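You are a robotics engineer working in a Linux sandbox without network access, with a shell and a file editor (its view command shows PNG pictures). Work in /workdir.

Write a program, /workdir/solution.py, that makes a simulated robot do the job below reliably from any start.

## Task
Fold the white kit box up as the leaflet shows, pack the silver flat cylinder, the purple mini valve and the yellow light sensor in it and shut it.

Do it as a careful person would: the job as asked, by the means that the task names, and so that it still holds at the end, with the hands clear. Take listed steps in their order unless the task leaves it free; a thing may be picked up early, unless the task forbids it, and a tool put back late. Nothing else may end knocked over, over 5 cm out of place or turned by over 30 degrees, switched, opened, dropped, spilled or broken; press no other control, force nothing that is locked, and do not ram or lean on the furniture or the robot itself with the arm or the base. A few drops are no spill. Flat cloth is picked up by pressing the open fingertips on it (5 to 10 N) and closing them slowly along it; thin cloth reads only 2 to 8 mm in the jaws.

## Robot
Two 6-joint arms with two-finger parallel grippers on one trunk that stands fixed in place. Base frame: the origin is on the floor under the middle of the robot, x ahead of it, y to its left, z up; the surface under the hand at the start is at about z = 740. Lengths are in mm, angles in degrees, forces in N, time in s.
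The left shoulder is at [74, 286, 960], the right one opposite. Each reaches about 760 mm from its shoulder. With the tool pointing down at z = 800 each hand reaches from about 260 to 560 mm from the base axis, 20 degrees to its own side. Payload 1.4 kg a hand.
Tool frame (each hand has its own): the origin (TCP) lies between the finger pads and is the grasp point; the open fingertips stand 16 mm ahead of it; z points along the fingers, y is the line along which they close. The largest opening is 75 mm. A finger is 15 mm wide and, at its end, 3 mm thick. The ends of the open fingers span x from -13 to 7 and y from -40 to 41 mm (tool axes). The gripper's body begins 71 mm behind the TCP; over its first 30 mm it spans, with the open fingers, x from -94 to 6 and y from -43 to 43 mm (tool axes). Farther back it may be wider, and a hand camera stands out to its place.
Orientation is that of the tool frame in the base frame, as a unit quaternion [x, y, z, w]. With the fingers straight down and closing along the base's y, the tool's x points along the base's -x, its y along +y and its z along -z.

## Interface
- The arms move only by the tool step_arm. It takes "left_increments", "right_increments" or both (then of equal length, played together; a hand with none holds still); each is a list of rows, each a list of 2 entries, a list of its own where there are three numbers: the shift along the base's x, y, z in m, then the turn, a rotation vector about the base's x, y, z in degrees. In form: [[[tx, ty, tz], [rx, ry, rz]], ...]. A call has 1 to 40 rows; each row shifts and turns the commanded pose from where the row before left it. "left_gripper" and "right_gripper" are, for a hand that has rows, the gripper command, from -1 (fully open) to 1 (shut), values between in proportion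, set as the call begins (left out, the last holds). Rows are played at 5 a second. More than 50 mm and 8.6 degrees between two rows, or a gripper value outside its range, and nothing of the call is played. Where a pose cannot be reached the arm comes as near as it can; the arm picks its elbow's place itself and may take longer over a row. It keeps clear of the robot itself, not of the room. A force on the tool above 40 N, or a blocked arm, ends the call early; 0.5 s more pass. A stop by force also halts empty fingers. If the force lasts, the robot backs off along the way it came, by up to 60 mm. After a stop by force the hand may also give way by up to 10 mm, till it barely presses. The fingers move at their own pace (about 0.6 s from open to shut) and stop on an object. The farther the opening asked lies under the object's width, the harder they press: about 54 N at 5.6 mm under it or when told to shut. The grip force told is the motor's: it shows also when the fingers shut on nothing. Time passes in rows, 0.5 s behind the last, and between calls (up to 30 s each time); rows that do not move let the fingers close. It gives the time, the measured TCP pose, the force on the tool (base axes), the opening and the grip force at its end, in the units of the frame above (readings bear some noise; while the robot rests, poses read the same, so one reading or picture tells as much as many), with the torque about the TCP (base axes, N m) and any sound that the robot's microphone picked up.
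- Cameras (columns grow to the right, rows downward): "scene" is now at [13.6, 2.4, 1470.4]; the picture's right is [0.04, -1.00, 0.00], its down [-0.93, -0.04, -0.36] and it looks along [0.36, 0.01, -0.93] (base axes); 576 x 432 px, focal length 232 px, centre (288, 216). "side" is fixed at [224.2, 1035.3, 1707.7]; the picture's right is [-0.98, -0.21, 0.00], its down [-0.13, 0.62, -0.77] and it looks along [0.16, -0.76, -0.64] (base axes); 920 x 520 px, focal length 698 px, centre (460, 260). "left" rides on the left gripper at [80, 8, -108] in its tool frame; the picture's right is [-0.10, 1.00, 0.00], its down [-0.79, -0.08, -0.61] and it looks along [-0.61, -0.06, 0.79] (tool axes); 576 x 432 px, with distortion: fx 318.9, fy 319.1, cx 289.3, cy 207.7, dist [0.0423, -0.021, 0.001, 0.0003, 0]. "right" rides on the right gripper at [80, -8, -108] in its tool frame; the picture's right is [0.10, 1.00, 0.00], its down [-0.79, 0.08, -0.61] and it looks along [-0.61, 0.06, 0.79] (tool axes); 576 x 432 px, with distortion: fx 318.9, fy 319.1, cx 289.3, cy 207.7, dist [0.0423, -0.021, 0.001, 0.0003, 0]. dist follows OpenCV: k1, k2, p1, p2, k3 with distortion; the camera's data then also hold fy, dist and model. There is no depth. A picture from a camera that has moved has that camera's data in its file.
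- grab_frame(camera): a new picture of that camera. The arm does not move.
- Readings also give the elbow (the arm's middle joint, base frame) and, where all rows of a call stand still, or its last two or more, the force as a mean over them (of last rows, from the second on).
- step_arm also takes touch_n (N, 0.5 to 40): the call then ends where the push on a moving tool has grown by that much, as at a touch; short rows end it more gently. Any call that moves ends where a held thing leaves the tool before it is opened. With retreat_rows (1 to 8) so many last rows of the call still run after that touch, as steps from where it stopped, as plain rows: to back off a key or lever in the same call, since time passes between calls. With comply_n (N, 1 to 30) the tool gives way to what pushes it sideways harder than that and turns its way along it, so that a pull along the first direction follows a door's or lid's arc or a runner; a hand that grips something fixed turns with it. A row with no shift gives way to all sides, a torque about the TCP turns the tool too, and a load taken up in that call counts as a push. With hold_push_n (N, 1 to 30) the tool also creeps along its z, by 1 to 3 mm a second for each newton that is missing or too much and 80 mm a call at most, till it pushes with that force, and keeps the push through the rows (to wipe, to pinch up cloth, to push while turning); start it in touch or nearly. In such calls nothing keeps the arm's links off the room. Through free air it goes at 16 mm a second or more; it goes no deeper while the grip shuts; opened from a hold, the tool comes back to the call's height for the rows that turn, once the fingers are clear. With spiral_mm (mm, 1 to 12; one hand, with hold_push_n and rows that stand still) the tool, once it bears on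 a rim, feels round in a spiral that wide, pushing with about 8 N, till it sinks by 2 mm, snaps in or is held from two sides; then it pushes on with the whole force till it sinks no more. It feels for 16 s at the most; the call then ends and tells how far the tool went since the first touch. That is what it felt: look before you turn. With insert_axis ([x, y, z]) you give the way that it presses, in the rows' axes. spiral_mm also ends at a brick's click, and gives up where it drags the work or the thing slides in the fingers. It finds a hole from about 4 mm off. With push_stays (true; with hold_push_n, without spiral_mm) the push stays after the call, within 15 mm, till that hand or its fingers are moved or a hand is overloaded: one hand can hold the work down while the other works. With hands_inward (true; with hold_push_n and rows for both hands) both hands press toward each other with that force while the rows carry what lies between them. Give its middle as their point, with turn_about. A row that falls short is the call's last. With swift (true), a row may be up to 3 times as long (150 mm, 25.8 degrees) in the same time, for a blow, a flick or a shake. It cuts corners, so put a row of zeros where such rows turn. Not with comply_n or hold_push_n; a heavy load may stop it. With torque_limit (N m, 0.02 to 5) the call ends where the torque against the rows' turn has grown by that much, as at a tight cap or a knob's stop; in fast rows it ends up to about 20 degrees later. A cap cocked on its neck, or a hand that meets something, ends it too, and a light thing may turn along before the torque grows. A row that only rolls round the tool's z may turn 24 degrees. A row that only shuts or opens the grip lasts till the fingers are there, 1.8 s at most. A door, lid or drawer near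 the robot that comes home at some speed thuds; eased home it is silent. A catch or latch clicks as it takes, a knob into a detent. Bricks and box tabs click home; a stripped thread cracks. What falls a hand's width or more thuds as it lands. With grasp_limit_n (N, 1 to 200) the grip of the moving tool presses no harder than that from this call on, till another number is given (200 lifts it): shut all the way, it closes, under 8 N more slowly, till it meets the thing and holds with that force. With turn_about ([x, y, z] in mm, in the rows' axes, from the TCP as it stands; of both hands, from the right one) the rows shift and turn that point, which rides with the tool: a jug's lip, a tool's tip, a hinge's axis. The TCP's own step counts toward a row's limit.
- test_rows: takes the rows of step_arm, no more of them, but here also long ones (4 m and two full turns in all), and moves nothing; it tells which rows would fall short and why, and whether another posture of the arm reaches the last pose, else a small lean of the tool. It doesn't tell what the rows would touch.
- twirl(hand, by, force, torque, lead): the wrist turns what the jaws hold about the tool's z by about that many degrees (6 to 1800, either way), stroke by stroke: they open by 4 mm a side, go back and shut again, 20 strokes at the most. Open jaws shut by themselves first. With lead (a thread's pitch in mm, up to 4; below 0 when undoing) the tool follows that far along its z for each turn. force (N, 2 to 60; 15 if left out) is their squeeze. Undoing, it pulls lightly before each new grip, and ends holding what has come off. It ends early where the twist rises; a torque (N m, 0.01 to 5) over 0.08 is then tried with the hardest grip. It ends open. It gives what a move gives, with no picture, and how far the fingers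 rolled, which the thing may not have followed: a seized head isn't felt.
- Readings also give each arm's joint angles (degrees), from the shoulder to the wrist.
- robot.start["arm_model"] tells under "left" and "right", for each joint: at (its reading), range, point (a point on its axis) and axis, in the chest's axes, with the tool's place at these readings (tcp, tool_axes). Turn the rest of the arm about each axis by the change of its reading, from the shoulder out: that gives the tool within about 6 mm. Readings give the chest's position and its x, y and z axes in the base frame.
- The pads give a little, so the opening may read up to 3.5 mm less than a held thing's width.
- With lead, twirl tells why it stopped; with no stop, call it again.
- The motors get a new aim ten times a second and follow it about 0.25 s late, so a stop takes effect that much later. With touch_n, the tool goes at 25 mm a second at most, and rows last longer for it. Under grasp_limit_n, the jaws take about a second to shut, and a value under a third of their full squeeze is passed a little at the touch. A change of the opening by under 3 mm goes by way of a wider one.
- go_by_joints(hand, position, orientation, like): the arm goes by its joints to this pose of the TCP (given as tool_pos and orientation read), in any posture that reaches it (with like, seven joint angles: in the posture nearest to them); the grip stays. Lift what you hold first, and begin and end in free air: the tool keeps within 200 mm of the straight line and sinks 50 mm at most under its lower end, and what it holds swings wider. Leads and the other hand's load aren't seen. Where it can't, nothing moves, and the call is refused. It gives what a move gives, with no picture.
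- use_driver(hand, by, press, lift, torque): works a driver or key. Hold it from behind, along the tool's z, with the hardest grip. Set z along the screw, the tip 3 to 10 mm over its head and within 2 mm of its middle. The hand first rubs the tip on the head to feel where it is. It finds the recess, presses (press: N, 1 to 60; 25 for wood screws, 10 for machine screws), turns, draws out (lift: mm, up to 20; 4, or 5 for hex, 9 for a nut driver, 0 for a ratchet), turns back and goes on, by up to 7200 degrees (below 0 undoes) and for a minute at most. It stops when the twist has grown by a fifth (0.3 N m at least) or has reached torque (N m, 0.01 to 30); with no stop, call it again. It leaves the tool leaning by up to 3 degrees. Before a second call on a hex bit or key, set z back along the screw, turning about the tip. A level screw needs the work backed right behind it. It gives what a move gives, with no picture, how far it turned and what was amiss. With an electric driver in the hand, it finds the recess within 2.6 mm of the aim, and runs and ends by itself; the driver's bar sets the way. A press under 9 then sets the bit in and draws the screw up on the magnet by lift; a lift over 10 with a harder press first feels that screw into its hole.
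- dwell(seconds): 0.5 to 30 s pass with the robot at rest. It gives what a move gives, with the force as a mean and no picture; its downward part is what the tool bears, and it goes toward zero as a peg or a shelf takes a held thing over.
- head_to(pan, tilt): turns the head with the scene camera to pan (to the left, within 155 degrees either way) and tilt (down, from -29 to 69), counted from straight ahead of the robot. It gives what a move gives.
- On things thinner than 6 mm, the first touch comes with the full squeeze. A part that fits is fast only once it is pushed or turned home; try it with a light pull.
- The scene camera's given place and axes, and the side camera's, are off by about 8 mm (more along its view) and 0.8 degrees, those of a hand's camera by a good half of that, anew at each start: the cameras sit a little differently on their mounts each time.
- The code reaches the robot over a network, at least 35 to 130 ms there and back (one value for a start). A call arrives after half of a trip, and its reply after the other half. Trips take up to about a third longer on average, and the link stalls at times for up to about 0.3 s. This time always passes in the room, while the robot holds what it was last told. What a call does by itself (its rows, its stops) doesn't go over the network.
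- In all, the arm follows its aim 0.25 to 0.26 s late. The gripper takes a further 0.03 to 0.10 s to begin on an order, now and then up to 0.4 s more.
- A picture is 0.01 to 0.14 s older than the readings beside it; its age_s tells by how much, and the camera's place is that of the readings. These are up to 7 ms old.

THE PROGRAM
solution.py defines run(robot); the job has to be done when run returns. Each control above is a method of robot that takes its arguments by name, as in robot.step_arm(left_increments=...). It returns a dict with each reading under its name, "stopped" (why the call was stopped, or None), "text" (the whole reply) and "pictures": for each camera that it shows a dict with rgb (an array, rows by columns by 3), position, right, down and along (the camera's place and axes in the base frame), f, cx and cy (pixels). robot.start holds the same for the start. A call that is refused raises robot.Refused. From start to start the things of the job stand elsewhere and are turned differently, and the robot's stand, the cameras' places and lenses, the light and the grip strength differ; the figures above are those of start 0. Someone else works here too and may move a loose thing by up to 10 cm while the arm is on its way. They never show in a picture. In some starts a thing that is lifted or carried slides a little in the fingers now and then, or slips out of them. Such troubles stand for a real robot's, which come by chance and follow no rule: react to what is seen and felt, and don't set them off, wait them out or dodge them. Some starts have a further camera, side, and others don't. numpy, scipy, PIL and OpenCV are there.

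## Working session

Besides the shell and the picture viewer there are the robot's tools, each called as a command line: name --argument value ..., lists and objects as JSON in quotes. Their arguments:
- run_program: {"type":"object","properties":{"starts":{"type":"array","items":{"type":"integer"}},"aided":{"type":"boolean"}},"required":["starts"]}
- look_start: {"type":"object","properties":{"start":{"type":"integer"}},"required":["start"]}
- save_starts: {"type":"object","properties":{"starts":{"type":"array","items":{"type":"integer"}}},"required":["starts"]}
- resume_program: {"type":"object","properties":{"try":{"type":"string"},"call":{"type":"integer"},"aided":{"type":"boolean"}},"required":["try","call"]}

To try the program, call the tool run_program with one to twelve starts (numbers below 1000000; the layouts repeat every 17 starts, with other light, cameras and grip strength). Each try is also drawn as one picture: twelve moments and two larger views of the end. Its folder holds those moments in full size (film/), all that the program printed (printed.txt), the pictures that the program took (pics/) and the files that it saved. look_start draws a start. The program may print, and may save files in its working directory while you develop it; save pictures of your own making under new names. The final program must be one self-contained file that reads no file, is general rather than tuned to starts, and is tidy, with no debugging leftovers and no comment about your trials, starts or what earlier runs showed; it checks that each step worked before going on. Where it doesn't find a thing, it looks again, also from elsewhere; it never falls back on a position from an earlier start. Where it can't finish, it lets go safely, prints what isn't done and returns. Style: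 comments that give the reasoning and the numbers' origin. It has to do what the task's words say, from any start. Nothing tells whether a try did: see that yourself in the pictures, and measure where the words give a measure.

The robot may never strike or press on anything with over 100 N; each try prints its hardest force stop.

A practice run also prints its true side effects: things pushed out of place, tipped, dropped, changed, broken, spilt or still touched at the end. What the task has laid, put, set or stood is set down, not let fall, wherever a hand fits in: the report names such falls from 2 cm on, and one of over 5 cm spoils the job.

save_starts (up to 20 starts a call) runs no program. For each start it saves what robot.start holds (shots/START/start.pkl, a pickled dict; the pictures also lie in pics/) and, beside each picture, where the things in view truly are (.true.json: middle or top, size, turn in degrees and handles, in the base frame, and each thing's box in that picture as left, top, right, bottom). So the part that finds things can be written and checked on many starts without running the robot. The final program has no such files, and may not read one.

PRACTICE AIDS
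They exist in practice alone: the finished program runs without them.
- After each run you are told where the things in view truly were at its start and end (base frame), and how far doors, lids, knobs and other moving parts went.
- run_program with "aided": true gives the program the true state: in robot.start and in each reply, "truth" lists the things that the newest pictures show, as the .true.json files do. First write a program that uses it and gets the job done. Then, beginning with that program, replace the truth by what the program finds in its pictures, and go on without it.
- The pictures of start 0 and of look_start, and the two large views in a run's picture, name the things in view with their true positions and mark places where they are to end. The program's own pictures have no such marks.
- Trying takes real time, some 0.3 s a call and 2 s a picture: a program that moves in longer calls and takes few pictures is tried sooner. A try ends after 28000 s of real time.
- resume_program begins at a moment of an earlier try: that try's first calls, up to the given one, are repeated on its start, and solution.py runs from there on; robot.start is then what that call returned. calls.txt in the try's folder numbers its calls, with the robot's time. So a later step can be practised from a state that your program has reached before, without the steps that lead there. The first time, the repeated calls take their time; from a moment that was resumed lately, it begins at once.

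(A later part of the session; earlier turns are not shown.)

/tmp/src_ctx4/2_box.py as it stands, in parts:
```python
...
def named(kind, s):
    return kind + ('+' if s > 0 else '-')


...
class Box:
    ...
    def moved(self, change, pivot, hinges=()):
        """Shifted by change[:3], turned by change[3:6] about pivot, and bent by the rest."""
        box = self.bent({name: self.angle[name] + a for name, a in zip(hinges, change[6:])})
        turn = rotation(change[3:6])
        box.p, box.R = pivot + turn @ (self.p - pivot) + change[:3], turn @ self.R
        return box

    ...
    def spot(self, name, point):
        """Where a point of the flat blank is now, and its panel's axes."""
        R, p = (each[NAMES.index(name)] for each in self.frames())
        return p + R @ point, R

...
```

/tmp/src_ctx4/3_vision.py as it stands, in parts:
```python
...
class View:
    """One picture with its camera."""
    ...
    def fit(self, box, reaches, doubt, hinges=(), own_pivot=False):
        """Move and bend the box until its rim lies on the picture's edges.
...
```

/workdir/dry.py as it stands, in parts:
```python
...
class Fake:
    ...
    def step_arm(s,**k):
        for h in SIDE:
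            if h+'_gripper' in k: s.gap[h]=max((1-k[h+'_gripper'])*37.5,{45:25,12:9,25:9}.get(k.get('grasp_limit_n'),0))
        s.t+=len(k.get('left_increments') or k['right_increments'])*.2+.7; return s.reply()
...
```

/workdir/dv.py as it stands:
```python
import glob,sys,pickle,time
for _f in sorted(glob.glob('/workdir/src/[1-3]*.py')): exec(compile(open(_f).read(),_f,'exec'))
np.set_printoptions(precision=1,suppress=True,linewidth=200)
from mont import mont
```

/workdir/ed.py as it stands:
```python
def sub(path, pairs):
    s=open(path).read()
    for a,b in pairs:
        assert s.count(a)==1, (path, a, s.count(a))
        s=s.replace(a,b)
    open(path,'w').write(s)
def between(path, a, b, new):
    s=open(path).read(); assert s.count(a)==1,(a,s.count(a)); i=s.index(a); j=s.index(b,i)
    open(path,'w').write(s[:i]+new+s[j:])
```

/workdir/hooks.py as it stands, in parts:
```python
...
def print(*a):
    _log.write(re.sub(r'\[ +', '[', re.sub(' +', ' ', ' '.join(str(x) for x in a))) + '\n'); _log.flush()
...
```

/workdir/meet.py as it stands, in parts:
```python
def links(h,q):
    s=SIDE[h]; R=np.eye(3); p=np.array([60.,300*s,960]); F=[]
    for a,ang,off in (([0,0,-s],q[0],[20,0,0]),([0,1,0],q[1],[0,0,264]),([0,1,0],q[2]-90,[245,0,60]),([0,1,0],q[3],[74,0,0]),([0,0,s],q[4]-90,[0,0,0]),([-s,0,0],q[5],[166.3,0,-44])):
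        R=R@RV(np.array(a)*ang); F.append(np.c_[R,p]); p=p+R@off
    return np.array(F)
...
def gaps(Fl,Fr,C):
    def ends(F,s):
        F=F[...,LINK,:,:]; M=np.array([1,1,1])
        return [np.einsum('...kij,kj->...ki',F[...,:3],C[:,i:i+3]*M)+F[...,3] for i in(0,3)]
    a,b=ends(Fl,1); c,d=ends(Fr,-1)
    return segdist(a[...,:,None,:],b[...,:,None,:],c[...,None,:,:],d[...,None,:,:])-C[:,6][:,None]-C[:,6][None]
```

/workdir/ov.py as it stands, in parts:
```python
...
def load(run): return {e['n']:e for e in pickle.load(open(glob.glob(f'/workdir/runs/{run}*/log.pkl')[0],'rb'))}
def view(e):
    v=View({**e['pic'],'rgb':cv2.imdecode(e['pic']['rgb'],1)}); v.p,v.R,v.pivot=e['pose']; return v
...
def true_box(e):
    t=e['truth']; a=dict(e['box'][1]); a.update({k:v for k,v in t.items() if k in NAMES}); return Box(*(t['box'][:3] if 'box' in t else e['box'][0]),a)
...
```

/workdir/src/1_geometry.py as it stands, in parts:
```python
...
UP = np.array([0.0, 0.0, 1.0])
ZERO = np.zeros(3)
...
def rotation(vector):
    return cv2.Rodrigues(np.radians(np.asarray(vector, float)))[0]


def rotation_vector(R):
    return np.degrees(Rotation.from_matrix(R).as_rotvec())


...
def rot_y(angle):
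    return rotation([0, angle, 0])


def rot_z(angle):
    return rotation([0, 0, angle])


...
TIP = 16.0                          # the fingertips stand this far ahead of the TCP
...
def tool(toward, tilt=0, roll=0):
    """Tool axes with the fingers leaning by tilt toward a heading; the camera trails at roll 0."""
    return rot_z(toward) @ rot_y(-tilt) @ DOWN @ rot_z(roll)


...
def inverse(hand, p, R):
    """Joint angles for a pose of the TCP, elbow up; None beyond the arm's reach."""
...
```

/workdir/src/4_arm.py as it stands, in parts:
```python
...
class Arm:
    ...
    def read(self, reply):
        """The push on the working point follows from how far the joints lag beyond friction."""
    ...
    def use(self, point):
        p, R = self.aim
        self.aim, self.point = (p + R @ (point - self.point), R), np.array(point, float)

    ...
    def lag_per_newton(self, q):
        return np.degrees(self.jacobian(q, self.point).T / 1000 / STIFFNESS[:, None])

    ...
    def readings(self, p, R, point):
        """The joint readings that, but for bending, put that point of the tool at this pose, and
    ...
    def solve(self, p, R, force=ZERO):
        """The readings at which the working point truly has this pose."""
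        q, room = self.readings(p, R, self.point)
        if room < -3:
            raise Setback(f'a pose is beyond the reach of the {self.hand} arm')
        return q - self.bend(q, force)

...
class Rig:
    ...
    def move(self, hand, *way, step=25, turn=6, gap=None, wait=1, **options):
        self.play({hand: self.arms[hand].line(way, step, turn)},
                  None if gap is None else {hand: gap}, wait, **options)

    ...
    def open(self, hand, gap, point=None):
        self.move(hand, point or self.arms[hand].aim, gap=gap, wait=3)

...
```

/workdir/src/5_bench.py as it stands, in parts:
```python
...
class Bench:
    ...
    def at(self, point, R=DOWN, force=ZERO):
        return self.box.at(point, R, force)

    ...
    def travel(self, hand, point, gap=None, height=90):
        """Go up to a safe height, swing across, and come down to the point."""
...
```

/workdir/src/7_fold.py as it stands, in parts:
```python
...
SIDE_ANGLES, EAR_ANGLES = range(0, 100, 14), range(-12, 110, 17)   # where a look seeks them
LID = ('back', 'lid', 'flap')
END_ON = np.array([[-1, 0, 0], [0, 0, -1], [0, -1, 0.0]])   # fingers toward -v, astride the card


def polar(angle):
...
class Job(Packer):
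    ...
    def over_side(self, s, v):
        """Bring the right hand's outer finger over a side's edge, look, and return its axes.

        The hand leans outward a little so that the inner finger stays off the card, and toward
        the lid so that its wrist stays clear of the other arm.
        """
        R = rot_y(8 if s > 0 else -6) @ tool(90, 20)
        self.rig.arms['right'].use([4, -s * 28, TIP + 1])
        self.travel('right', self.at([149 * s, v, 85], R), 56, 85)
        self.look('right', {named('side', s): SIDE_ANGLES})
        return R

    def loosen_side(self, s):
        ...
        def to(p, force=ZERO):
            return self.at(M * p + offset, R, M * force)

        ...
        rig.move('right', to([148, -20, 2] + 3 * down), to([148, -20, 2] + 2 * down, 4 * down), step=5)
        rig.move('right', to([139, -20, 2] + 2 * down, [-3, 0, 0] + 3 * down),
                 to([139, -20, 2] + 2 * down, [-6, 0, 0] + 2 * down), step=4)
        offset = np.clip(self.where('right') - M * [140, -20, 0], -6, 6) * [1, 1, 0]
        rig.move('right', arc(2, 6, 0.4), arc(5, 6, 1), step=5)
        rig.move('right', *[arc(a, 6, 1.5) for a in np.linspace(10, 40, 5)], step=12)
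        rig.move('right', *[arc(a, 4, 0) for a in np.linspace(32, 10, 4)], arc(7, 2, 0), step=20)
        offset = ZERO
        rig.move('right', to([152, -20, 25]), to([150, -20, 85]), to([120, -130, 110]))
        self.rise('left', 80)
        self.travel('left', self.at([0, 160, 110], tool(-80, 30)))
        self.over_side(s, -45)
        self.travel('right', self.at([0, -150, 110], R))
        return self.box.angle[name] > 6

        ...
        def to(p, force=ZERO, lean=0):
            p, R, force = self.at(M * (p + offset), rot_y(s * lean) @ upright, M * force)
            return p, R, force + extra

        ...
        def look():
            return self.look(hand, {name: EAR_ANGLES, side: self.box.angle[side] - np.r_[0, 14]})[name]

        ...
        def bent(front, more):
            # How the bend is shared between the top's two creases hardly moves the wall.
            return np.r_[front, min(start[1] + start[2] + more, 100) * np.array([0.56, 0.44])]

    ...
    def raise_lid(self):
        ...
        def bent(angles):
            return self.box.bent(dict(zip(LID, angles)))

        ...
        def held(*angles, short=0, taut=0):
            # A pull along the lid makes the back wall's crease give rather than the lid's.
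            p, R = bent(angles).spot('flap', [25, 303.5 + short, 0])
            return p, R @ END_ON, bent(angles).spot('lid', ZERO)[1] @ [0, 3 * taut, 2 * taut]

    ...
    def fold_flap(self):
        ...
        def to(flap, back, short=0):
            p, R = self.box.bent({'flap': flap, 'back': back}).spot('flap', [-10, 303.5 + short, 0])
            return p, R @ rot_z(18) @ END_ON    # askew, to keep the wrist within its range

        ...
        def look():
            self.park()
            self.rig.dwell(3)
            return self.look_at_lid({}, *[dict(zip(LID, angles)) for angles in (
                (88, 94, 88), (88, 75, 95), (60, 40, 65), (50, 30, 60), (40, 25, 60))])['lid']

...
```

View /workdir/v/a.png

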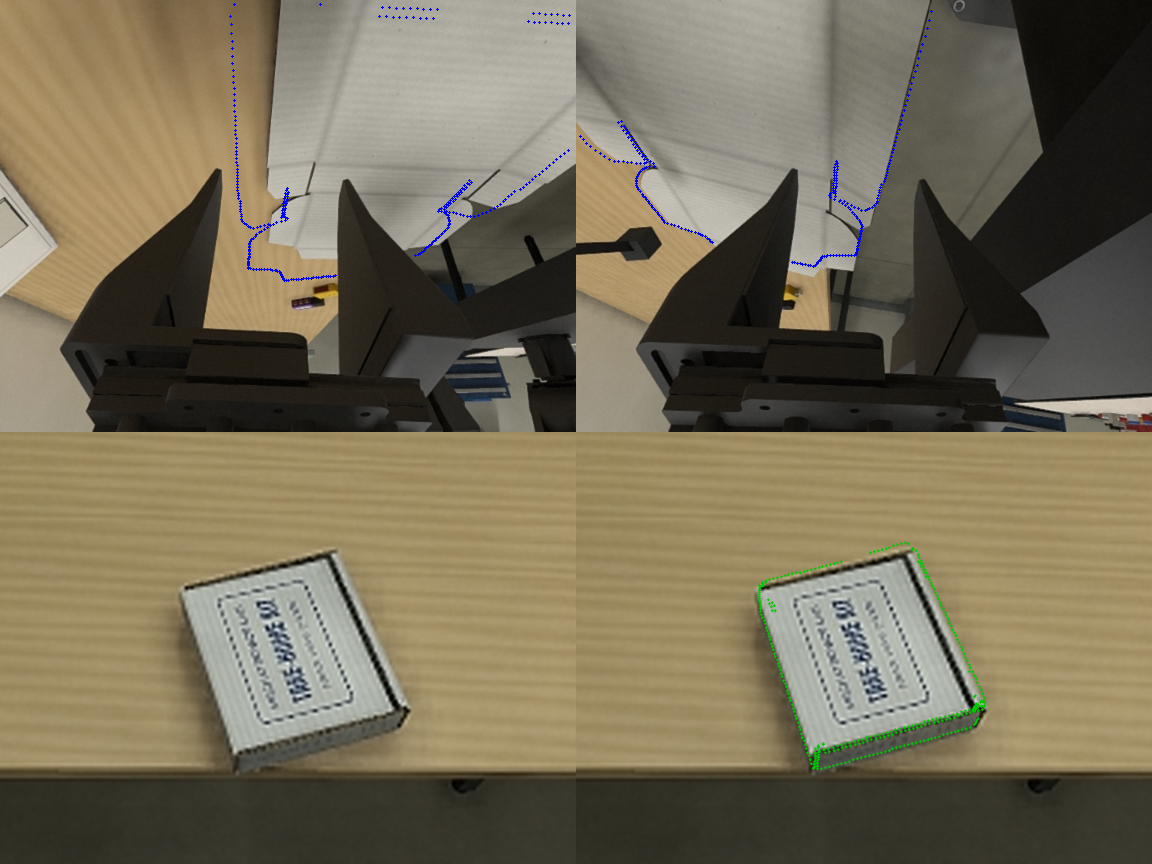

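```bash
cd /workdir && export OMP_NUM_THREADS=1 && python3 - <<'EOF'
from ov import *
np.set_printoptions(precision=1,suppress=True,linewidth=200)
L=load('065_start28')
for n in (147,158,161,162,163,166,167,190,191):
    e=L[n]; print(n,{k:(v if k not in('pic','reply','box') else '..') for k,v in e.items() if k not in ('truth','args','kwargs')})
    if 'reply' in e: print(e['reply'].get('text','')[:900])
EOF
```

```text
Traceback (most recent call last):
  File "<stdin>", line 5, in <module>
KeyError: 147
```

```bash
cd /workdir && cat hooks.py
```

```text
# ============ development hooks ============
import base64, inspect, pickle, traceback, builtins, re
np.set_printoptions(precision=1, suppress=True, linewidth=250)
_log = open('log.txt', 'w')
def print(*a):
    _log.write(re.sub(r'\[ +', '[', re.sub(' +', ' ', ' '.join(str(x) for x in a))) + '\n'); _log.flush()
TRUE = {'back wall': 'back', 'lid': 'lid', 'lid flap': 'flap', 'front wall': 'front', 'wall top': 'top', 'inner wall': 'inner'}
for _k, _s in (('right', '+'), ('left', '-')):
    TRUE.update({_k + ' side': 'side' + _s, _k + ' front ear': 'front ear' + _s, _k + ' back ear': 'back ear' + _s, _k + ' lid wing': 'wing' + _s})
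class Spy:
    def __init__(s, robot, n=0): s.r, s.n, s.start, s.Refused, s.truth, s.last = robot, n, robot.start, robot.Refused, {}, None
    def __getattr__(s, name):
        def call(**k):
            r = getattr(s.r, name)(**k); s.n += 1
            if name == 'test_rows': return r
            s.last = r; s.truth = {t['name']: t for t in r.get('truth') or []}; return r
        return call
PROBE = False; cv2.setNumThreads(1)
TRUST = False
class D: job = spy = None; pics = []; told = {}; depth = 0
def truth():
    m = isinstance(D.job.rig.robot, Mirror); out = {}
    for n, t in D.spy.truth.items():
        if 'now' in t:
            k = TRUE.get(n[14:])
            if k: out[k.translate(str.maketrans('+-', '-+')) if m else k] = round(t['now'])
        elif n == 'white kit box' or n in PARTS:
            x, y, z = t['centre']; yaw = t['yaw']
            if m: y, yaw = -y, wrap(180 - yaw)
            out['box' if n[0] == 'w' else n.split()[-1]] = (round(x), round(y), round(yaw), round(z - 740)) + (('tilt', t['tilt']) if t.get('tilt') else ())
    return out
def news():
    t = truth(); ch = {k: v for k, v in t.items() if k not in D.told or (v != D.told[k] if isinstance(v, tuple) else abs(v - D.told[k]) > 1)}; D.told.update(ch)
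    return ' '.join(f"{k.replace(' ', '_')}={str(v).replace(' ', '')}" for k, v in ch.items())
def caller():
    f = inspect.currentframe().f_back.f_back; names = []
    while f:
        if f.f_code.co_name in dir(Job) and f.f_code.co_name not in ('attempt',) and not f.f_code.co_name.startswith('_'): names.append((f.f_code.co_name, f.f_lineno))
        f = f.f_back
    return '/'.join(n for n, _ in names[::-1][:2]) + (f':{names[-1][1]}' if names else '')
_play = Rig.play
def play(s, plans, *a, **k):
    try: _play(s, plans, *a, **k)
    finally:
        j = D.job; out = []
        for h in plans:
            arm = s.arms[h]; p = arm.tip()[0]; R = j.box.R if j.box else np.eye(3)
            out.append(f"{h[0]}{np.round(j.box.local(p) if j.box else p).astype(int)} e{np.round((p - arm.aim[0]) @ R).astype(int)} F{np.round(arm.load @ R).astype(int)} g{arm.gap:.0f}")
        known = ('stops so far', 'time', 'left_', 'right_', 'chest', 'head pan', 'left joints allow', 'right joints allow')
        extra = [l[:200] for l in D.spy.last['text'].split('\n') if l and not l.startswith(known)] if D.spy.last else []
        if PROBE:
            for h in plans:
                p, R, _ = forward(h, s.arms[h].command); P = hand_points(round(s.arms[h].gap)) @ R.T + p
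                d = np.hypot(np.hypot(np.maximum(P[:, 0] - 160, 0), np.maximum(abs(P[:, 2] - 841) - 25, 0)), np.maximum(abs(P[:, 1]) - 435, 0)).min()
                if d < 32:
                    t = D.spy.test_rows(**{(OTHER[h] if isinstance(s.robot, Mirror) else h) + '_increments': [[[-0.004, 0, 0], [0, 0, 0]]] * 9})['text']; out.append(f'PLATE {d:.0f} ' + t[:150].replace('\n', '|'))
        print(' ', D.spy.n, caller(), *out, news(), *(['NOTE', extra] if extra else []))
Rig.play = play
_picture = Rig.picture
def picture(s, camera):
    v = _picture(s, camera); j = D.job; real = list(D.spy.last['pictures'].values())[0]
    pic = s.robot.picture(real) if isinstance(s.robot, Mirror) else real
    D.pics.append(dict(n=D.spy.n, cam=camera, tag=caller(), pic={**pic, 'rgb': cv2.imencode('.png', np.ascontiguousarray(pic['rgb']))[1]}, pose=(v.p, v.R, v.pivot), truth=truth(), box=j.box and (j.box.place, dict(j.box.angle))))
    return v
Rig.picture = picture
_look = Bench.look
def look(s, camera, *g):
    before = s.box.place
    try:
        if not TRUST or not g: return _look(s, camera, *g)
        D.spy.grab_frame(camera=OTHER.get(camera, camera) if isinstance(s.rig.robot, Mirror) else camera)
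        true = {n: truth().get(n, D.told.get(n, g[0].get(n, 0))) for x in g for n in x}
        try: _look(s, camera, true)
        except Setback: pass
        s.box = s.box.bent(true); return s.box.angle
    finally:
        t = truth(); h = sorted({n for x in g for n in x}); D.pics[-1].update(pose=(D.fitview.p, D.fitview.R, D.fitview.pivot), guesses=g, result=(s.box.place, dict(s.box.angle)))
        print(' ', D.spy.n, 'LOOK', camera, 'd', s.box.place - before, 'err', s.box.place - t['box'][:3] if 'box' in t else '?', *[f'{n}={s.box.angle[n]:.0f}({t.get(n)})' for n in h], D.fit, news())
Bench.look = look
_fit = View.fit
def fit(s, *a, **k):
    f = _fit(s, *a, **k)
    if getattr(D, 'fitview', None) is not s or f.support > D.best: D.fitview, D.best, D.fit = s, f.support, f'{len(f.hits)}/{len(f.sought)}'
    return f
View.fit = fit
_part = View.find_part
def find_part(s, name, *a, **k):
    p = _part(s, name, *a, **k); D.pics[-1].update(pose=(s.p, s.R, s.pivot)); print(' ', D.spy.n, 'PART', name, p, truth().get(name.split()[-1])); return p
View.find_part = find_part
_adjust = Bench.adjust
def adjust(s):
    _adjust(s); z = np.hstack([a.misfit(a.errors, s.lies) for a in s.rig.arms.values()]); print(' ', D.spy.n, 'SIGHT', D.fit, 'chi', round((z**2).sum()), len(z), s.box.place, news())
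Bench.adjust = adjust
CLASSES = {c.__name__: c for c in (Job, Rig, Arm, Box, Table, View, Mirror)}
def freeze(x):
    if isinstance(x, Spy): return ('@spy',)
    if isinstance(x, type): return None
    if isinstance(x, Mirror): return ('@mirror',)
    if isinstance(x, View): return ('@', 'View', {k: v for k, v in x.__dict__.items() if k in ('p', 'R', 'focal', 'centre', 'distortion')})
    if type(x).__name__ in CLASSES: return ('@', type(x).__name__, freeze(x.__dict__))
    if isinstance(x, dict): return {k: freeze(v) for k, v in x.items()}
    if isinstance(x, np.ndarray) and x.size > 50000 and x.dtype == np.float32: return np.uint8(np.clip(x, 0, 255))
    return x
def thaw(x):
    if isinstance(x, tuple) and x and isinstance(x[0], str):
        if x[0] == '@spy': return D.spy
        if x[0] == '@mirror': m = Mirror.__new__(Mirror); m.robot = D.spy; return m
        if x[0] == '@': o = CLASSES[x[1]].__new__(CLASSES[x[1]]); o.__dict__ = thaw(x[2]); return o
    if isinstance(x, dict): return {k: thaw(v) for k, v in x.items()}
    if isinstance(x, np.ndarray) and x.size > 50000 and x.dtype == np.uint8: return np.float32(x)
    return x
import zlib
def run(robot):
    skip = 0
    if RESUME:
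        skip, n, state = pickle.loads(zlib.decompress(base64.b64decode(RESUME))); D.spy = Spy(robot, n); D.job = thaw(state); D.job.rig.refused = robot.Refused
    else: D.spy = Spy(robot); D.job = Job(D.spy)
    job = D.job; count = [0]; real = Job.attempt
    def attempt(s, step, arguments, tries):
        k = count[0]; count[0] += 1
        if k < skip: return True
        if k >= STOP_AT: return False
        open(f'ck_{k}.pkl', 'wb').write(zlib.compress(pickle.dumps((k, D.spy.n, freeze(job)))))
        name = step.__name__ + str([a for a in arguments if isinstance(a, (str, int))] or '')
        def logged(*a):
            print('STEP', k, name, 'call', D.spy.n); ok = step(*a); print('DONE' if ok else 'FAILED', k, name); return ok
        return real(s, logged, arguments, tries)
    Job.attempt = attempt
    try: _run(robot, job)
    except Exception: print(traceback.format_exc())
    finally:
        pickle.dump(D.pics, open('log.pkl', 'wb')); print('END', D.spy.n, truth())
```

```bash
cd /workdir && export OMP_NUM_THREADS=1 && ls runs/065_start28 | head -30; sed -n 158,168p runs/065_start28/calls.txt | cut -c1-400; cat > t7.py <<'EOF'
exec(open('cal.py').read().split("if __name__")[0])
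import ov
np.set_printoptions(precision=1,suppress=True,linewidth=200)
job=load('runs/065_start28',7); arm=job.rig.arms['right']; print(arm.errors)
L=ov.load('065_start28')
R = rot_y(8) @ tool(90, 20)
arm.use([4,-28,TIP+1]); p,R,_=job.at([149,-45,85],R); print(arm.readings(p,R,arm.point))
for n in (163,191,148):
    e=L[n]; v=ov.view(e); print({k:np.round(x,2) for k,x in e['pic'].items() if k in('position','along','age_s')}, v.p, v.R[:,2].round(2))
    box=ov.true_box(e)
    for turn in ((0,0),(4,0),(-4,0),(0,4),(0,-4)):
        f=v.fit(box.moved(np.r_[ZERO,turn,0],v.pivot),(40,30,20,14,10,6,4,3),[20,20,20,5,5,5])
        Q=box.R@f.box.R.T
        print('  ',len(f.hits),len(f.sought),'pivot moves',box.p+Q@(v.pivot-f.box.p)-v.pivot,'turn',rotation_vector(Q))
EOF
python3 t7.py
```

```text
calls.txt
ck_0.pkl
ck_1.pkl
ck_2.pkl
ck_3.pkl
ck_4.pkl
ck_5.pkl
ck_6.pkl
ck_7.pkl
film
film.png
log.pkl
log.txt
pics
printed.txt
solution.py
158 404.2 s step_arm
159 407.0 s step_arm
160 408.4 s step_arm
161 411.8 s step_arm
162 417.2 s step_arm
163 417.4 s grab_frame
164 419.1 s step_arm
165 421.3 s step_arm
166 422.8 s step_arm
167 423.8 s step_arm
168 430.2 s step_arm
[ -0.4   0.3  -0.9  -4.9  -2.5  -1.  -19.9  -0.9  -0.3   3.1   1.6  -2.4  -0.1   0.    0. ]
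(array([ 20.5,  67.4,  31.6,  87.3,  70.8, -66.9]), np.float64(0.7065475090755626))
{'position': array([ 518.1, -223.2,  912.3]), 'along': array([-0.2,  0.8, -0.6]), 'age_s': np.float64(0.04)} [ 513.3 -221.7  912.1] [-0.1  0.8 -0.5]
   252 252 pivot moves [16.4  3.9 24.5] turn [ 2.  -5.7 -0.3]
   252 252 pivot moves [16.4  3.9 24.5] turn [ 2.  -5.7 -0.3]
   252 252 pivot moves [16.4  3.9 24.4] turn [ 2.  -5.7 -0.3]
   252 252 pivot moves [16.4  3.9 24.5] turn [ 2.  -5.7 -0.3]
   252 252 pivot moves [16.4  3.9 24.4] turn [ 2.  -5.7 -0.3]
{'position': array([ 516.8, -224.2,  916.9]), 'along': array([-0.2,  0.8, -0.6]), 'age_s': np.float64(0.04)} [ 511.6 -223.2  912.7] [-0.1  0.8 -0.5]
   232 255 pivot moves [15.   3.4 24.8] turn [ 1.9 -5.5 -0.3]
   233 255 pivot moves [15.   3.4 24.8] turn [ 1.9 -5.5 -0.3]
   232 255 pivot moves [15.   3.4 24.8] turn [ 1.9 -5.5 -0.3]
   232 255 pivot moves [15.   3.4 24.8] turn [ 1.9 -5.5 -0.3]
   233 255 pivot moves [15.   3.4 24.8] turn [ 1.9 -5.5 -0.3]
{'position': array([ 257.5, -205.4,  921.7]), 'along': array([-0. ,  0.8, -0.6]), 'age_s': np.float64(0.02)} [ 248.  -197.2  918. ] [ 0.   0.8 -0.6]
   232 232 pivot moves [-1.9 -3.8  0.5] turn [ 0.1  0.1 -0.4]
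   232 232 pivot moves [-1.9 -3.8  0.5] turn [ 0.1  0.1 -0.4]
   232 232 pivot moves [-1.9 -3.8  0.5] turn [ 0.1  0.1 -0.4]
   232 232 pivot moves [-1.9 -3.8  0.5] turn [ 0.1  0.1 -0.4]
   232 232 pivot moves [-1.9 -3.8  0.5] turn [ 0.1  0.1 -0.4]
```

```bash
cd /workdir && export OMP_NUM_THREADS=1 && cat > t7.py <<'EOF'
exec(open('cal.py').read().split("if __name__")[0])
import ov
np.set_printoptions(precision=1,suppress=True,linewidth=200)
job=load('runs/065_start28',7); arm=job.rig.arms['right']; print(arm.errors)
L=ov.load('065_start28')
for n in (163,191,220,148,139):
    e=L[n]; v=ov.view(e); raw=View({**e['pic'],'rgb':cv2.imdecode(e['pic']['rgb'],1)})
    R=raw.R@arm.mount[1].T; p=raw.p-R@arm.mount[0]; q=inverse('right',p,R); print(n,'readings',q)
    def q_of(cp,cR):
        R=cR@(rotation(arm.errors[12:])@arm.mount[1]).T; p=cp-R@(arm.mount[0]+arm.errors[9:12]); return arm.readings(p,R,ZERO)[0]
    print('   assumed',q_of(v.p,v.R))
    box=ov.true_box(e); f=v.fit(box,(40,30,20,14,10,6,4,3),[20,20,20,5,5,5]); Q=box.R@f.box.R.T
    print('   seen   ',q_of(box.p+Q@(v.p-f.box.p),Q@v.R))
EOF
python3 t7.py
```

```text
[ -0.4   0.3  -0.9  -4.9  -2.5  -1.  -19.9  -0.9  -0.3   3.1   1.6  -2.4  -0.1   0.    0. ]
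163 readings [ 20.9  69.8  29.1  89.   70.8 -67. ]
   assumed [ 20.9  69.7  29.1  89.   70.9 -67. ]
   seen    [ 20.6  65.1  32.3  84.4  71.  -66.8]
191 readings [ 20.8  68.4  30.6  88.5  70.8 -66.9]
   assumed [ 20.7  68.8  30.8  88.4  70.9 -66.9]
   seen    [ 20.6  64.   34.2  83.9  71.  -66.8]
220 readings [ 20.9  68.9  29.8  88.5  70.8 -66.8]
   assumed [ 20.9  69.   30.   88.4  70.9 -66.8]
   seen    [ 20.6  64.7  32.2  84.5  71.  -66.6]
148 readings [ 46.9   6.6 131.4  29.4  82.8 -41.1]
   assumed [ 46.9   6.7 131.9  29.5  82.9 -41.1]
   seen    [ 46.6   5.8 132.8  29.5  82.8 -40.9]
139 readings [ 43.9   2.5 134.9  30.1  81.7 -44.5]
   assumed [ 43.8   2.6 135.4  30.4  81.8 -44.6]
   seen    [ 43.8   1.7 136.   30.7  81.8 -44.3]
```

```bash
cd /workdir && export OMP_NUM_THREADS=1 && cat > t7.py <<'EOF'
exec(open('cal.py').read().split("if __name__")[0])
import ov
np.set_printoptions(precision=1,suppress=True,linewidth=200)
for st in (26,28,30,32,36,42,48,50,37,29,35,44):
  job=load(f'runs/065_start{st}',7); L=ov.load(f'065_start{st}')
  for n,e in L.items():
    if e['cam']=='scene' or 'result' not in e or 'box' not in e['truth']: continue
    arm=job.rig.arms[e['cam']]
    v=ov.view(e); raw=View({**e['pic'],'rgb':cv2.imdecode(e['pic']['rgb'],1)})
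    R=raw.R@arm.mount[1].T; p=raw.p-R@arm.mount[0]; q=inverse(e['cam'],p,R)
    if q is None or (q[3]<76 and q[2]>45): continue
    box=ov.true_box(e); f=v.fit(box,(40,30,20,14,10,6,4,3),[20,20,20,5,5,5]); Q=box.R@f.box.R.T
    print(st,n,e['tag'][:22],'e4',arm.errors[3].round(1),q,len(f.hits),len(f.sought),box.p+Q@(v.pivot-f.box.p)-v.pivot,rotation_vector(Q))
EOF
python3 t7.py
```

```text
26 131 loosen_side/over_side: e4 -1.6 [ 24.   59.6  44.4  75.6  69.3 -65.3] 246 251 [ 0.7  0.7 -0.1] [-0.1  0.2  0.2]
28 163 loosen_side/over_side: e4 -4.9 [ 20.9  69.8  29.1  89.   70.8 -67. ] 252 252 [16.4  3.9 24.5] [ 2.  -5.7 -0.3]
28 191 loosen_side/over_side: e4 -4.9 [ 20.8  68.4  30.6  88.5  70.8 -66.9] 232 255 [15.   3.4 24.8] [ 1.9 -5.5 -0.3]
28 220 loosen_side/over_side: e4 -4.9 [ 20.9  68.9  29.8  88.5  70.8 -66.8] 231 252 [16.5  3.8 26.2] [ 2.  -5.7 -0.4]
28 250 loosen_side/over_side: e4 -4.9 [ 21.   69.   30.   88.4  70.9 -66.6] 232 253 [14.8  3.5 25.8] [ 1.8 -5.5 -0.3]
28 278 loosen_side/over_side: e4 -4.9 [ 20.9  70.3  27.2  89.5  70.6 -67. ] 229 248 [18.1  5.1 26.2] [ 2.  -5.9 -0.2]
32 157 loosen_side/over_side: e4 -2.7 [ 23.8  60.8  42.4  77.2  68.5 -66. ] 244 244 [-0.4 -3.1  0.4] [-0.1  0.  -0.2]
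32 182 loosen_side/over_side: e4 -2.7 [ 23.9  60.8  42.6  77.5  68.3 -66.1] 245 245 [ 3.1 -3.6 -5.2] [-0.2  1.6 -0.1]
36 249 fold_ear/look:1690 e4 -2.7 [ 29.8  59.1  44.6  75.6  77.4 -73.7] 197 212 [-0.2  2.6  1.8] [ 0.2 -0.3  0.3]
42 164 loosen_side/over_side: e4 -0.2 [ 21.   61.6  40.9  78.2  68.4 -70.1] 281 285 [0.4 5.9 0.2] [-0.  -0.1  0.7]
42 173 fold_side/over_side:16 e4 -0.2 [ 20.6  61.8  40.4  78.4  68.5 -70. ] 252 258 [1.1 3.5 0.7] [-0.2  0.   0.4]
50 157 loosen_side/over_side: e4 -1.8 [ 23.3  60.8  42.7  77.2  68.8 -65.7] 245 247 [ 1.2 -4.  -0.3] [-0.2  0.1 -0.9]
50 179 loosen_side/over_side: e4 -1.8 [ 23.2  59.9  44.3  76.7  68.7 -65.7] 247 249 [ 5.3 -3.6 -7.5] [-0.3  1.9 -0.6]
```

```bash
cd /workdir && export OMP_NUM_THREADS=1 && cp -r src /tmp/src_ctx5 && python3 - <<'EOF'
from ed import *
sub('src/7_fold.py',[
("""        The hand leans outward a little so that the inner finger stays off the card, and toward
        the lid so that its wrist stays clear of the other arm.
        \"\"\"
        R = rot_y(8 if s > 0 else -6) @ tool(90, 20)
        self.rig.arms['right'].use([4, -s * 28, TIP + 1])
        self.travel('right', self.at([149 * s, v, 85], R), 56, 85)
        self.look('right', {named('side', s): SIDE_ANGLES})
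        return R
""","""        The fingers lean toward the lid so that the wrist stays clear of the other arm. Going down,
        the hand will also lean outward a little, so that the inner finger stays off the card.
        \"\"\"
        R = tool(90, 20)
        self.rig.arms['right'].use([4, -s * 28, TIP + 1])
        self.travel('right', self.at([149 * s, v, 85], R), 56, 85)
        self.look('right', {named('side', s): SIDE_ANGLES})
        return rot_y(8 if s > 0 else -6) @ R
"""),
("rig.move('right', to([152, -20, 25]), to([150, -20, 85]), to([120, -130, 110]))",
 "rig.move('right', to([152, -20, 25]), to([146, -30, 60]), to([120, -130, 100]))"),
("""END_ON = np.array([[-1, 0, 0], [0, 0, -1], [0, -1, 0.0]])   # fingers toward -v, astride the card
""","""END_ON = np.array([[-1, 0, 0], [0, 0, -1], [0, -1, 0.0]])   # fingers toward -v, astride the card
ASKEW = rot_z(18) @ END_ON      # the same with the wrist nearer the robot, where it reaches farther
"""),
("return p, R @ END_ON, bent(angles).spot('lid', ZERO)[1]","return p, R @ ASKEW, bent(angles).spot('lid', ZERO)[1]"),
("return p, R @ rot_z(18) @ END_ON    # askew, to keep the wrist within its range","return p, R @ ASKEW"),
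])
sub('dry.py',[("{45:25,12:9,25:9}","{45:25,12:9,25:9,40:2}")])
EOF
grep -n "grasp_limit\|pinch(" src/6_parts.py; for e in "-6 -3 0" "6 3 0"; do for s in 11 0; do echo "== $s $e"; E="$e" python3 dry.py $s 2>&1 | cut -c1-230 | grep -v "sights\|put "; done; done
```

```text
135:        gap = self.rig.pinch(hand, (grip, R), 45)
== 11 -6 -3 0
begin()                    joint 4
calibrate                  joint 4
places [376 -65   0] [ 404 -103   16] edge 299.0 far 716.0 box [479.  99. -44.] {'pur': array([409., 312., 151.]), 'yel': array([ 374.,  413., -142.]), 'sil': array([ 380., -427.,   16.])} 0.0
clear_the_way()            joint 4 table 24
slide(array([376, -65,   0 joint 4 plate 46 table 19
calibrate                  joint 4
slide(array([376, -65,   0
loosen_overhang()          joint 5 plate 37 table 14
loosen_side(1,)            joint 19 plate 38 table 18
fold_side(1,)              joint 11 table 17
fold_side(-1,)             joint 15 plate 38 table 22
fold_ear('right', -1)      joint 11 table 18
fold_ear('right', 1)       joint 16
fold_ear('left', 1)        joint -1!(fold_ear:187 3) table 19 l:back(fold_ear:159/travel:67)
fold_ear('left', -1)       joint 10
loosen_front()             joint 21 table 10
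raise_front()              joint 25 table 21
roll_front()               joint 25 r:inner(roll_front:288) r:front(roll_front:317) r:top(roll_front:317)
shift_tray()               joint 22 table 20 l:base(shift_tray:343/travel:67) r:inner(shift_tray:346) r:front(shift_tray:346) r:top(shift_tray:346)
raise_lid()                arms 19 joint 21 table 15 r:front(raise_lid:387) r:top(raise_lid:387) r:inner(raise_lid:387) l:flap(raise_lid:394)
fold_wing(1,)              joint 10 l:lid(fold_wing:432) l:flap(fold_wing:432)
fold_wing(-1,)             joint 23 plate 24!(fold_wing:430 [-51 -41 -32]) l:flap(fold_wing:432) l:lid(fold_wing:432)
fold_flap()                joint 4 plate 51 l:flap(fold_flap:457) l:lid(fold_flap:457)
pack('purple mini valve',) joint 4 table 20 r:base(pack:212/park:85)
pack('yellow light sensor' joint 4 table 20
pack('silver flat cylinder joint 4 table 24
shut()                     joint 4 plate 38 table 18 l:lid(shut:550/tuck_flap:495) l:flap(shut:550/tuck_flap:495) l:wing+(shut:550/tuck_flap:495) r:flap(shut:550/tuck_flap:520) r:lid(shut:550/tuck_flap:525)
time 1097 calls 339
== 0 -6 -3 0
begin()                    joint 4
calibrate                  joint 4
places [368. -65.   0.] [ 404 -103   16] edge 207.0 far 592.0 box [ 336. -121.   -1.] {'pur': array([ 571., -339.,  -53.]), 'yel': array([ 548., -484.,  134.]), 'sil': array([525., 406.,  67.])} 0.0
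clear_the_way()           
slide(array([368., -65.,   joint 4 table 23
calibrate                  joint 4
slide(array([368., -65.,  
loosen_side(-1,)           joint 4 plate 50 table 20
loosen_side(1,)            joint 21 plate 30 table 20
fold_side(1,)              joint 14 table 17
fold_side(-1,)             joint 17 plate 30 table 22
fold_ear('right', -1)      joint 10 table 18
fold_ear('right', 1)       joint 18
fold_ear('left', 1)        joint 7 table 19 l:back(fold_ear:159/travel:67)
fold_ear('left', -1)       joint 9
loosen_front()             joint 22 table 10
raise_front()              joint 25 table 21
roll_front()               joint 25 r:inner(roll_front:288) r:front(roll_front:317) r:top(roll_front:317)
shift_tray()               joint 22 table 20 l:base(shift_tray:343/travel:67) r:inner(shift_tray:346) r:front(shift_tray:346) r:top(shift_tray:346)
raise_lid()                arms 19 joint 21 table 15 r:front(raise_lid:387) r:top(raise_lid:387) r:inner(raise_lid:387) l:flap(raise_lid:394)
fold_wing(1,)              joint 10 l:lid(fold_wing:432) l:flap(fold_wing:432)
fold_wing(-1,)             joint 23 plate 24!(fold_wing:430 [-51 -41 -32]) l:flap(fold_wing:432) l:lid(fold_wing:432)
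fold_flap()                joint 4 plate 51 l:flap(fold_flap:457) l:lid(fold_flap:457)
pack('purple mini valve',) joint 4 table 20 r:base(pack:212/park:85)
pack('yellow light sensor' joint 4 table 20
pack('silver flat cylinder joint 4 table 22
shut()                     joint 4 plate 38 table 18 l:lid(shut:550/tuck_flap:495) l:flap(shut:550/tuck_flap:495) l:wing+(shut:550/tuck_flap:495) r:flap(shut:550/tuck_flap:520) r:lid(shut:550/tuck_flap:525)
time 1081 calls 329
== 11 6 3 0
begin()                    joint 11
calibrate                  joint 16
places [380. -65.   0.] [ 404 -103   16] edge 299.0 far 716.0 box [479.  99. -44.] {'pur': array([409., 312., 151.]), 'yel': array([ 374.,  413., -142.]), 'sil': array([ 380., -427.,   16.])} 0.0
clear_the_way()            joint 16 table 24
slide(array([380., -65.,   joint 16 table 19
calibrate                  joint 16 plate 48
slide(array([380., -65.,  
loosen_overhang()          joint 18 plate 7!(loosen_overhang:100 [-105   67  -68]) table 14
loosen_side(1,)            arms 18 joint 30 plate 8!(loosen_side:70 [-105   58  -68]) table 18
fold_side(1,)              joint 34 plate 47 table 17
fold_side(-1,)             joint 25 plate 8!(fold_side:134 [-105   58  -68]) table 22
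fold_ear('right', -1)      arms 29 joint 10 plate 43 table 18
fold_ear('right', 1)       joint 31
fold_ear('left', 1)        joint 17 table 19 l:back(fold_ear:159/travel:67)
fold_ear('left', -1)       joint 8 plate 41
loosen_front()             joint 37 table 10
raise_front()              joint 41 table 21
roll_front()               joint 41 r:inner(roll_front:288) r:front(roll_front:317) r:top(roll_front:317)
shift_tray()               arms 23 joint 40 table 20 l:base(shift_tray:343/travel:67) r:inner(shift_tray:346) r:front(shift_tray:346) r:top(shift_tray:346)
raise_lid()                arms -8!(raise_lid:401 (27, np.int64(92), (10, 10))) joint 23 plate 31 table 15 r:front(raise_lid:387) r:top(raise_lid:387) r:inner(raise_lid:387) l:flap(raise_lid:394)
fold_wing(1,)              joint 14 l:lid(fold_wing:432) l:flap(fold_wing:432)
fold_wing(-1,)             joint 17 plate 16!(fold_wing:430 [-18 -32  -8]) l:flap(fold_wing:432) l:lid(fold_wing:432)
fold_flap()                joint 11 plate 40 l:flap(fold_flap:457) l:lid(fold_flap:457)
pack('purple mini valve',) joint 4 table 20 r:base(pack:212/park:85)
pack('yellow light sensor' joint 4 table 22
pack('silver flat cylinder joint 5 table 24
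shut()                     arms 2!(shut:550/tuck_flap:506 (3, np.int64(98), (10, 10))) joint 5 plate 11!(shut:550/tuck_flap:495 [ 102   12 -130]) table 18 l:lid(shut:550/tuck_flap:495) l:flap(shut:550/tuck_flap:495) l:wing+(shut:5
time 1098 calls 338
== 0 6 3 0
begin()                    joint 14
calibrate                  joint 16
places [380. -65.   0.] [ 404 -103   16] edge 207.0 far 592.0 box [ 336. -121.   -1.] {'pur': array([ 571., -339.,  -53.]), 'yel': array([ 548., -484.,  134.]), 'sil': array([525., 406.,  67.])} 0.0
clear_the_way()           
slide(array([380., -65.,   joint 16 table 23
calibrate                  joint 16 plate 48
slide(array([380., -65.,  
loosen_side(-1,)           joint 17 plate 22!(loosen_side:55/pin:96 [ -19  -43 -101]) table 20
loosen_side(1,)            arms 18 joint 30 plate 8!(loosen_side:70 [-105   58  -68]) table 20
fold_side(1,)              joint 34 plate 47 table 17
fold_side(-1,)             joint 25 plate 8!(fold_side:134 [-105   58  -68]) table 22
fold_ear('right', -1)      arms 29 joint 10 plate 43 table 18
fold_ear('right', 1)       joint 31
fold_ear('left', 1)        joint 17 table 19 l:back(fold_ear:159/travel:67)
fold_ear('left', -1)       joint 8 plate 41
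loosen_front()             joint 37 table 10
raise_front()              joint 41 table 21
roll_front()               joint 41 r:inner(roll_front:288) r:front(roll_front:317) r:top(roll_front:317)
shift_tray()               arms 23 joint 40 table 20 l:base(shift_tray:343/travel:67) r:inner(shift_tray:346) r:front(shift_tray:346) r:top(shift_tray:346)
raise_lid()                arms -8!(raise_lid:401 (27, np.int64(92), (10, 10))) joint 23 plate 31 table 15 r:front(raise_lid:387) r:top(raise_lid:387) r:inner(raise_lid:387) l:flap(raise_lid:394)
fold_wing(1,)              joint 14 l:lid(fold_wing:432) l:flap(fold_wing:432)
fold_wing(-1,)             joint 17 plate 16!(fold_wing:430 [-18 -32  -8]) l:flap(fold_wing:432) l:lid(fold_wing:432)
fold_flap()                joint 11 plate 40 l:flap(fold_flap:457) l:lid(fold_flap:457)
pack('purple mini valve',) joint 5 leaf 47 table 20 r:base(pack:212/park:85)
pack('yellow light sensor' joint 8 table 22
pack('silver flat cylinder joint 11 table 22
shut()                     arms 2!(shut:550/tuck_flap:506 (3, np.int64(98), (10, 10))) joint 5 plate 11!(shut:550/tuck_flap:495 [ 102   12 -130]) table 18 l:lid(shut:550/tuck_flap:495) l:flap(shut:550/tuck_flap:495) l:wing+(shut:5
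time 1079 calls 329
```

```bash
cd /workdir && export OMP_NUM_THREADS=1 && cat meet.py | head -40; cat > t7.py <<'EOF'
exec(open('cal.py').read().split("if __name__")[0])
RV=rotation; exec(open('/workdir/meet.py').read()); CAP=np.load('/workdir/v/caps.npy')
np.set_printoptions(precision=0,suppress=True,linewidth=200)
print(CAP)
J=[load(f'runs/065_start{st}',18) for st in (26,30,32,36,42,48,50,37,29,35,44)]
for pin,Rp in (((0,-15),tool(90,35)),((0,-15),tool(90,40)),((0,-22),tool(90,33))):
 for u,askew,lid,flap in ((25,0,30,-50),(25,0,30,-56),(25,10,30,-50),(25,10,30,-56),(25,18,30,-50),(25,18,30,-56)):
    rooms=[];G=[]
    for job in J:
        arm=job.rig.arms['left']; r=job.rig.arms['right']; r.use([2,0,TIP])
        p,R,F=job.at([*pin,3],Rp,-20*UP); qr=r.solve(p,R,F); cr=qr+r.lag_per_newton(qr)@F
        p,R=job.box.bent(dict(zip(LID,(91,lid,flap)))).spot('flap',[u,303.5,0]); R=R@rot_z(askew)@END_ON
        q,room=arm.readings(p,R,[0,0,TIP]); rooms.append(room)
        g=gaps(links('left',q),links('right',cr),CAP) if q is not None else np.array([[99]]); G.append(g.min())
    print(pin,u,askew,flap,np.array(rooms),np.array(G),np.unravel_index(g.argmin(),g.shape))
EOF
python3 t7.py
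```

```text
def links(h,q):
    s=SIDE[h]; R=np.eye(3); p=np.array([60.,300*s,960]); F=[]
    for a,ang,off in (([0,0,-s],q[0],[20,0,0]),([0,1,0],q[1],[0,0,264]),([0,1,0],q[2]-90,[245,0,60]),([0,1,0],q[3],[74,0,0]),([0,0,s],q[4]-90,[0,0,0]),([-s,0,0],q[5],[166.3,0,-44])):
        R=R@RV(np.array(a)*ang); F.append(np.c_[R,p]); p=p+R@off
    return np.array(F)
LINK=np.array([1,2,2,3,3,4,5,5,5,5]); CAPN='upper elbow fore wrist housing roll body camera finger+ finger-'.split()
CAP0=np.array([[0,0,0,0,0,264,45],[0,0,0,40,0,60,50],[40,0,60,245,0,60,35],[0,0,0,74,0,0,30],[74,0,0,74,0,60,32],[0,0,0,60,0,0,30],[80,-20,0,80,20,0,35],[70,0,-40,58,0,-124,15],[95,30,0,175,36,-42,8],[95,-30,0,175,-36,-42,8]],float)
def segdist(a,b,c,d):
    u,v,w=b-a,d-c,a-c; dot=lambda x,y:(x*y).sum(-1)
    A,B,C,D,E=dot(u,u)+1e-9,dot(u,v),dot(v,v)+1e-9,dot(u,w),dot(v,w)
    s=np.clip((B*E-C*D)/(A*C-B*B+1e-9),0,1); t=np.clip((B*s+E)/C,0,1); s=np.clip((B*t-D)/A,0,1)
    return np.linalg.norm(w+s[...,None]*u-t[...,None]*v,axis=-1)
def gaps(Fl,Fr,C):
    def ends(F,s):
        F=F[...,LINK,:,:]; M=np.array([1,1,1])
        return [np.einsum('...kij,kj->...ki',F[...,:3],C[:,i:i+3]*M)+F[...,3] for i in(0,3)]
    a,b=ends(Fl,1); c,d=ends(Fr,-1)
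    return segdist(a[...,:,None,:],b[...,:,None,:],c[...,None,:,:],d[...,None,:,:])-C[:,6][:,None]-C[:,6][None]
[[   0.    0.    0.    0.    0.  264.   45.]
 [  -1.    2.   -2.   40.   -0.   60.   51.]
 [  45.   11.  106.  246.    0.   70.   48.]
 [   3.   -8.   -5.   40.    1.   15.   37.]
 [  47.    1.   72.   80.    0.   76.   29.]
 [  15.    8.   -5.   24.   -8.   12.   22.]
 [  66.  -19.   52.   58.   46.  -14.    4.]
 [  43.   -1.  -39.   33.    1. -143.    3.]
 [  95.   53.   57.  167.   41.  -56.    2.]
 [  71.  -52.   29.  203.  -19.  -43.    2.]]
(0, -15) 25 0 -50 [-99. -99. -99. -99. -99. -99. -99. -99.  16.   6.  16.] [99. 99. 99. 99. 99. 99. 99. 99. 10. 10. 11.] (np.int64(9), np.int64(2))
(0, -15) 25 0 -56 [13. 24. 19. 18. 22. 18. 26. 22. 30. 28. 31.] [32. 21. 28. 37. 29. 41. 17. 40. 11. 11. 12.] (np.int64(9), np.int64(2))
(0, -15) 25 10 -50 [13. 23. 18. 18. 20. 18. 24. 21. 29. 26. 29.] [32. 22. 28. 39. 28. 40. 17. 41. 10. 10. 11.] (np.int64(9), np.int64(2))
(0, -15) 25 10 -56 [28. 36. 32. 32. 34. 32. 37. 34. 41. 39. 41.] [34. 22. 29. 39. 30. 41. 18. 42. 10. 11. 12.] (np.int64(9), np.int64(2))
(0, -15) 25 18 -50 [24. 32. 28. 28. 29. 28. 33. 30. 36. 34. 36.] [33. 22. 29. 39. 29. 40. 17. 42. 10. 11. 12.] (np.int64(9), np.int64(2))
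(0, -15) 25 18 -56 [37. 44. 40. 40. 42. 40. 45. 42. 48. 46. 48.] [35. 23. 30. 39. 31. 41. 18. 43. 11. 12. 13.] (np.int64(9), np.int64(2))
(0, -15) 25 0 -50 [-99. -99. -99. -99. -99. -99. -99. -99.  16.   6.  16.] [99. 99. 99. 99. 99. 99. 99. 99. 22. 23. 24.] (np.int64(9), np.int64(2))
(0, -15) 25 0 -56 [13. 24. 19. 18. 22. 18. 26. 22. 30. 28. 31.] [44. 31. 40. 47. 40. 51. 30. 50. 23. 23. 26.] (np.int64(9), np.int64(2))
(0, -15) 25 10 -50 [13. 23. 18. 18. 20. 18. 24. 21. 29. 26. 29.] [45. 32. 41. 49. 40. 53. 29. 52. 22. 23. 24.] (np.int64(9), np.int64(2))
(0, -15) 25 10 -56 [28. 36. 32. 32. 34. 32. 37. 34. 41. 39. 41.] [46. 32. 41. 49. 41. 54. 30. 52. 23. 24. 26.] (np.int64(9), np.int64(2))
(0, -15) 25 18 -50 [24. 32. 28. 28. 29. 28. 33. 30. 36. 34. 36.] [46. 33. 42. 51. 41. 55. 30. 53. 22. 23. 24.] (np.int64(9), np.int64(2))
(0, -15) 25 18 -56 [37. 44. 40. 40. 42. 40. 45. 42. 48. 46. 48.] [48. 34. 43. 52. 42. 56. 31. 54. 24. 24. 26.] (np.int64(9), np.int64(2))
(0, -22) 25 0 -50 [-99. -99. -99. -99. -99. -99. -99. -99.  16.   6.  16.] [99. 99. 99. 99. 99. 99. 99. 99. 11. 12. 12.] (np.int64(9), np.int64(2))
(0, -22) 25 0 -56 [13. 24. 19. 18. 22. 18. 26. 22. 30. 28. 31.] [33. 22. 29. 38. 30. 41. 19. 41. 12. 12. 14.] (np.int64(9), np.int64(2))
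(0, -22) 25 10 -50 [13. 23. 18. 18. 20. 18. 24. 21. 29. 26. 29.] [33. 23. 29. 39. 29. 40. 18. 42. 11. 12. 12.] (np.int64(9), np.int64(2))
(0, -22) 25 10 -56 [28. 36. 32. 32. 34. 32. 37. 34. 41. 39. 41.] [35. 23. 31. 40. 31. 41. 19. 43. 12. 12. 14.] (np.int64(9), np.int64(2))
(0, -22) 25 18 -50 [24. 32. 28. 28. 29. 28. 33. 30. 36. 34. 36.] [34. 23. 30. 39. 30. 41. 18. 43. 11. 12. 13.] (np.int64(9), np.int64(2))
(0, -22) 25 18 -56 [37. 44. 40. 40. 42. 40. 45. 42. 48. 46. 48.] [36. 24. 32. 40. 32. 41. 20. 44. 12. 13. 14.] (np.int64(9), np.int64(2))
```

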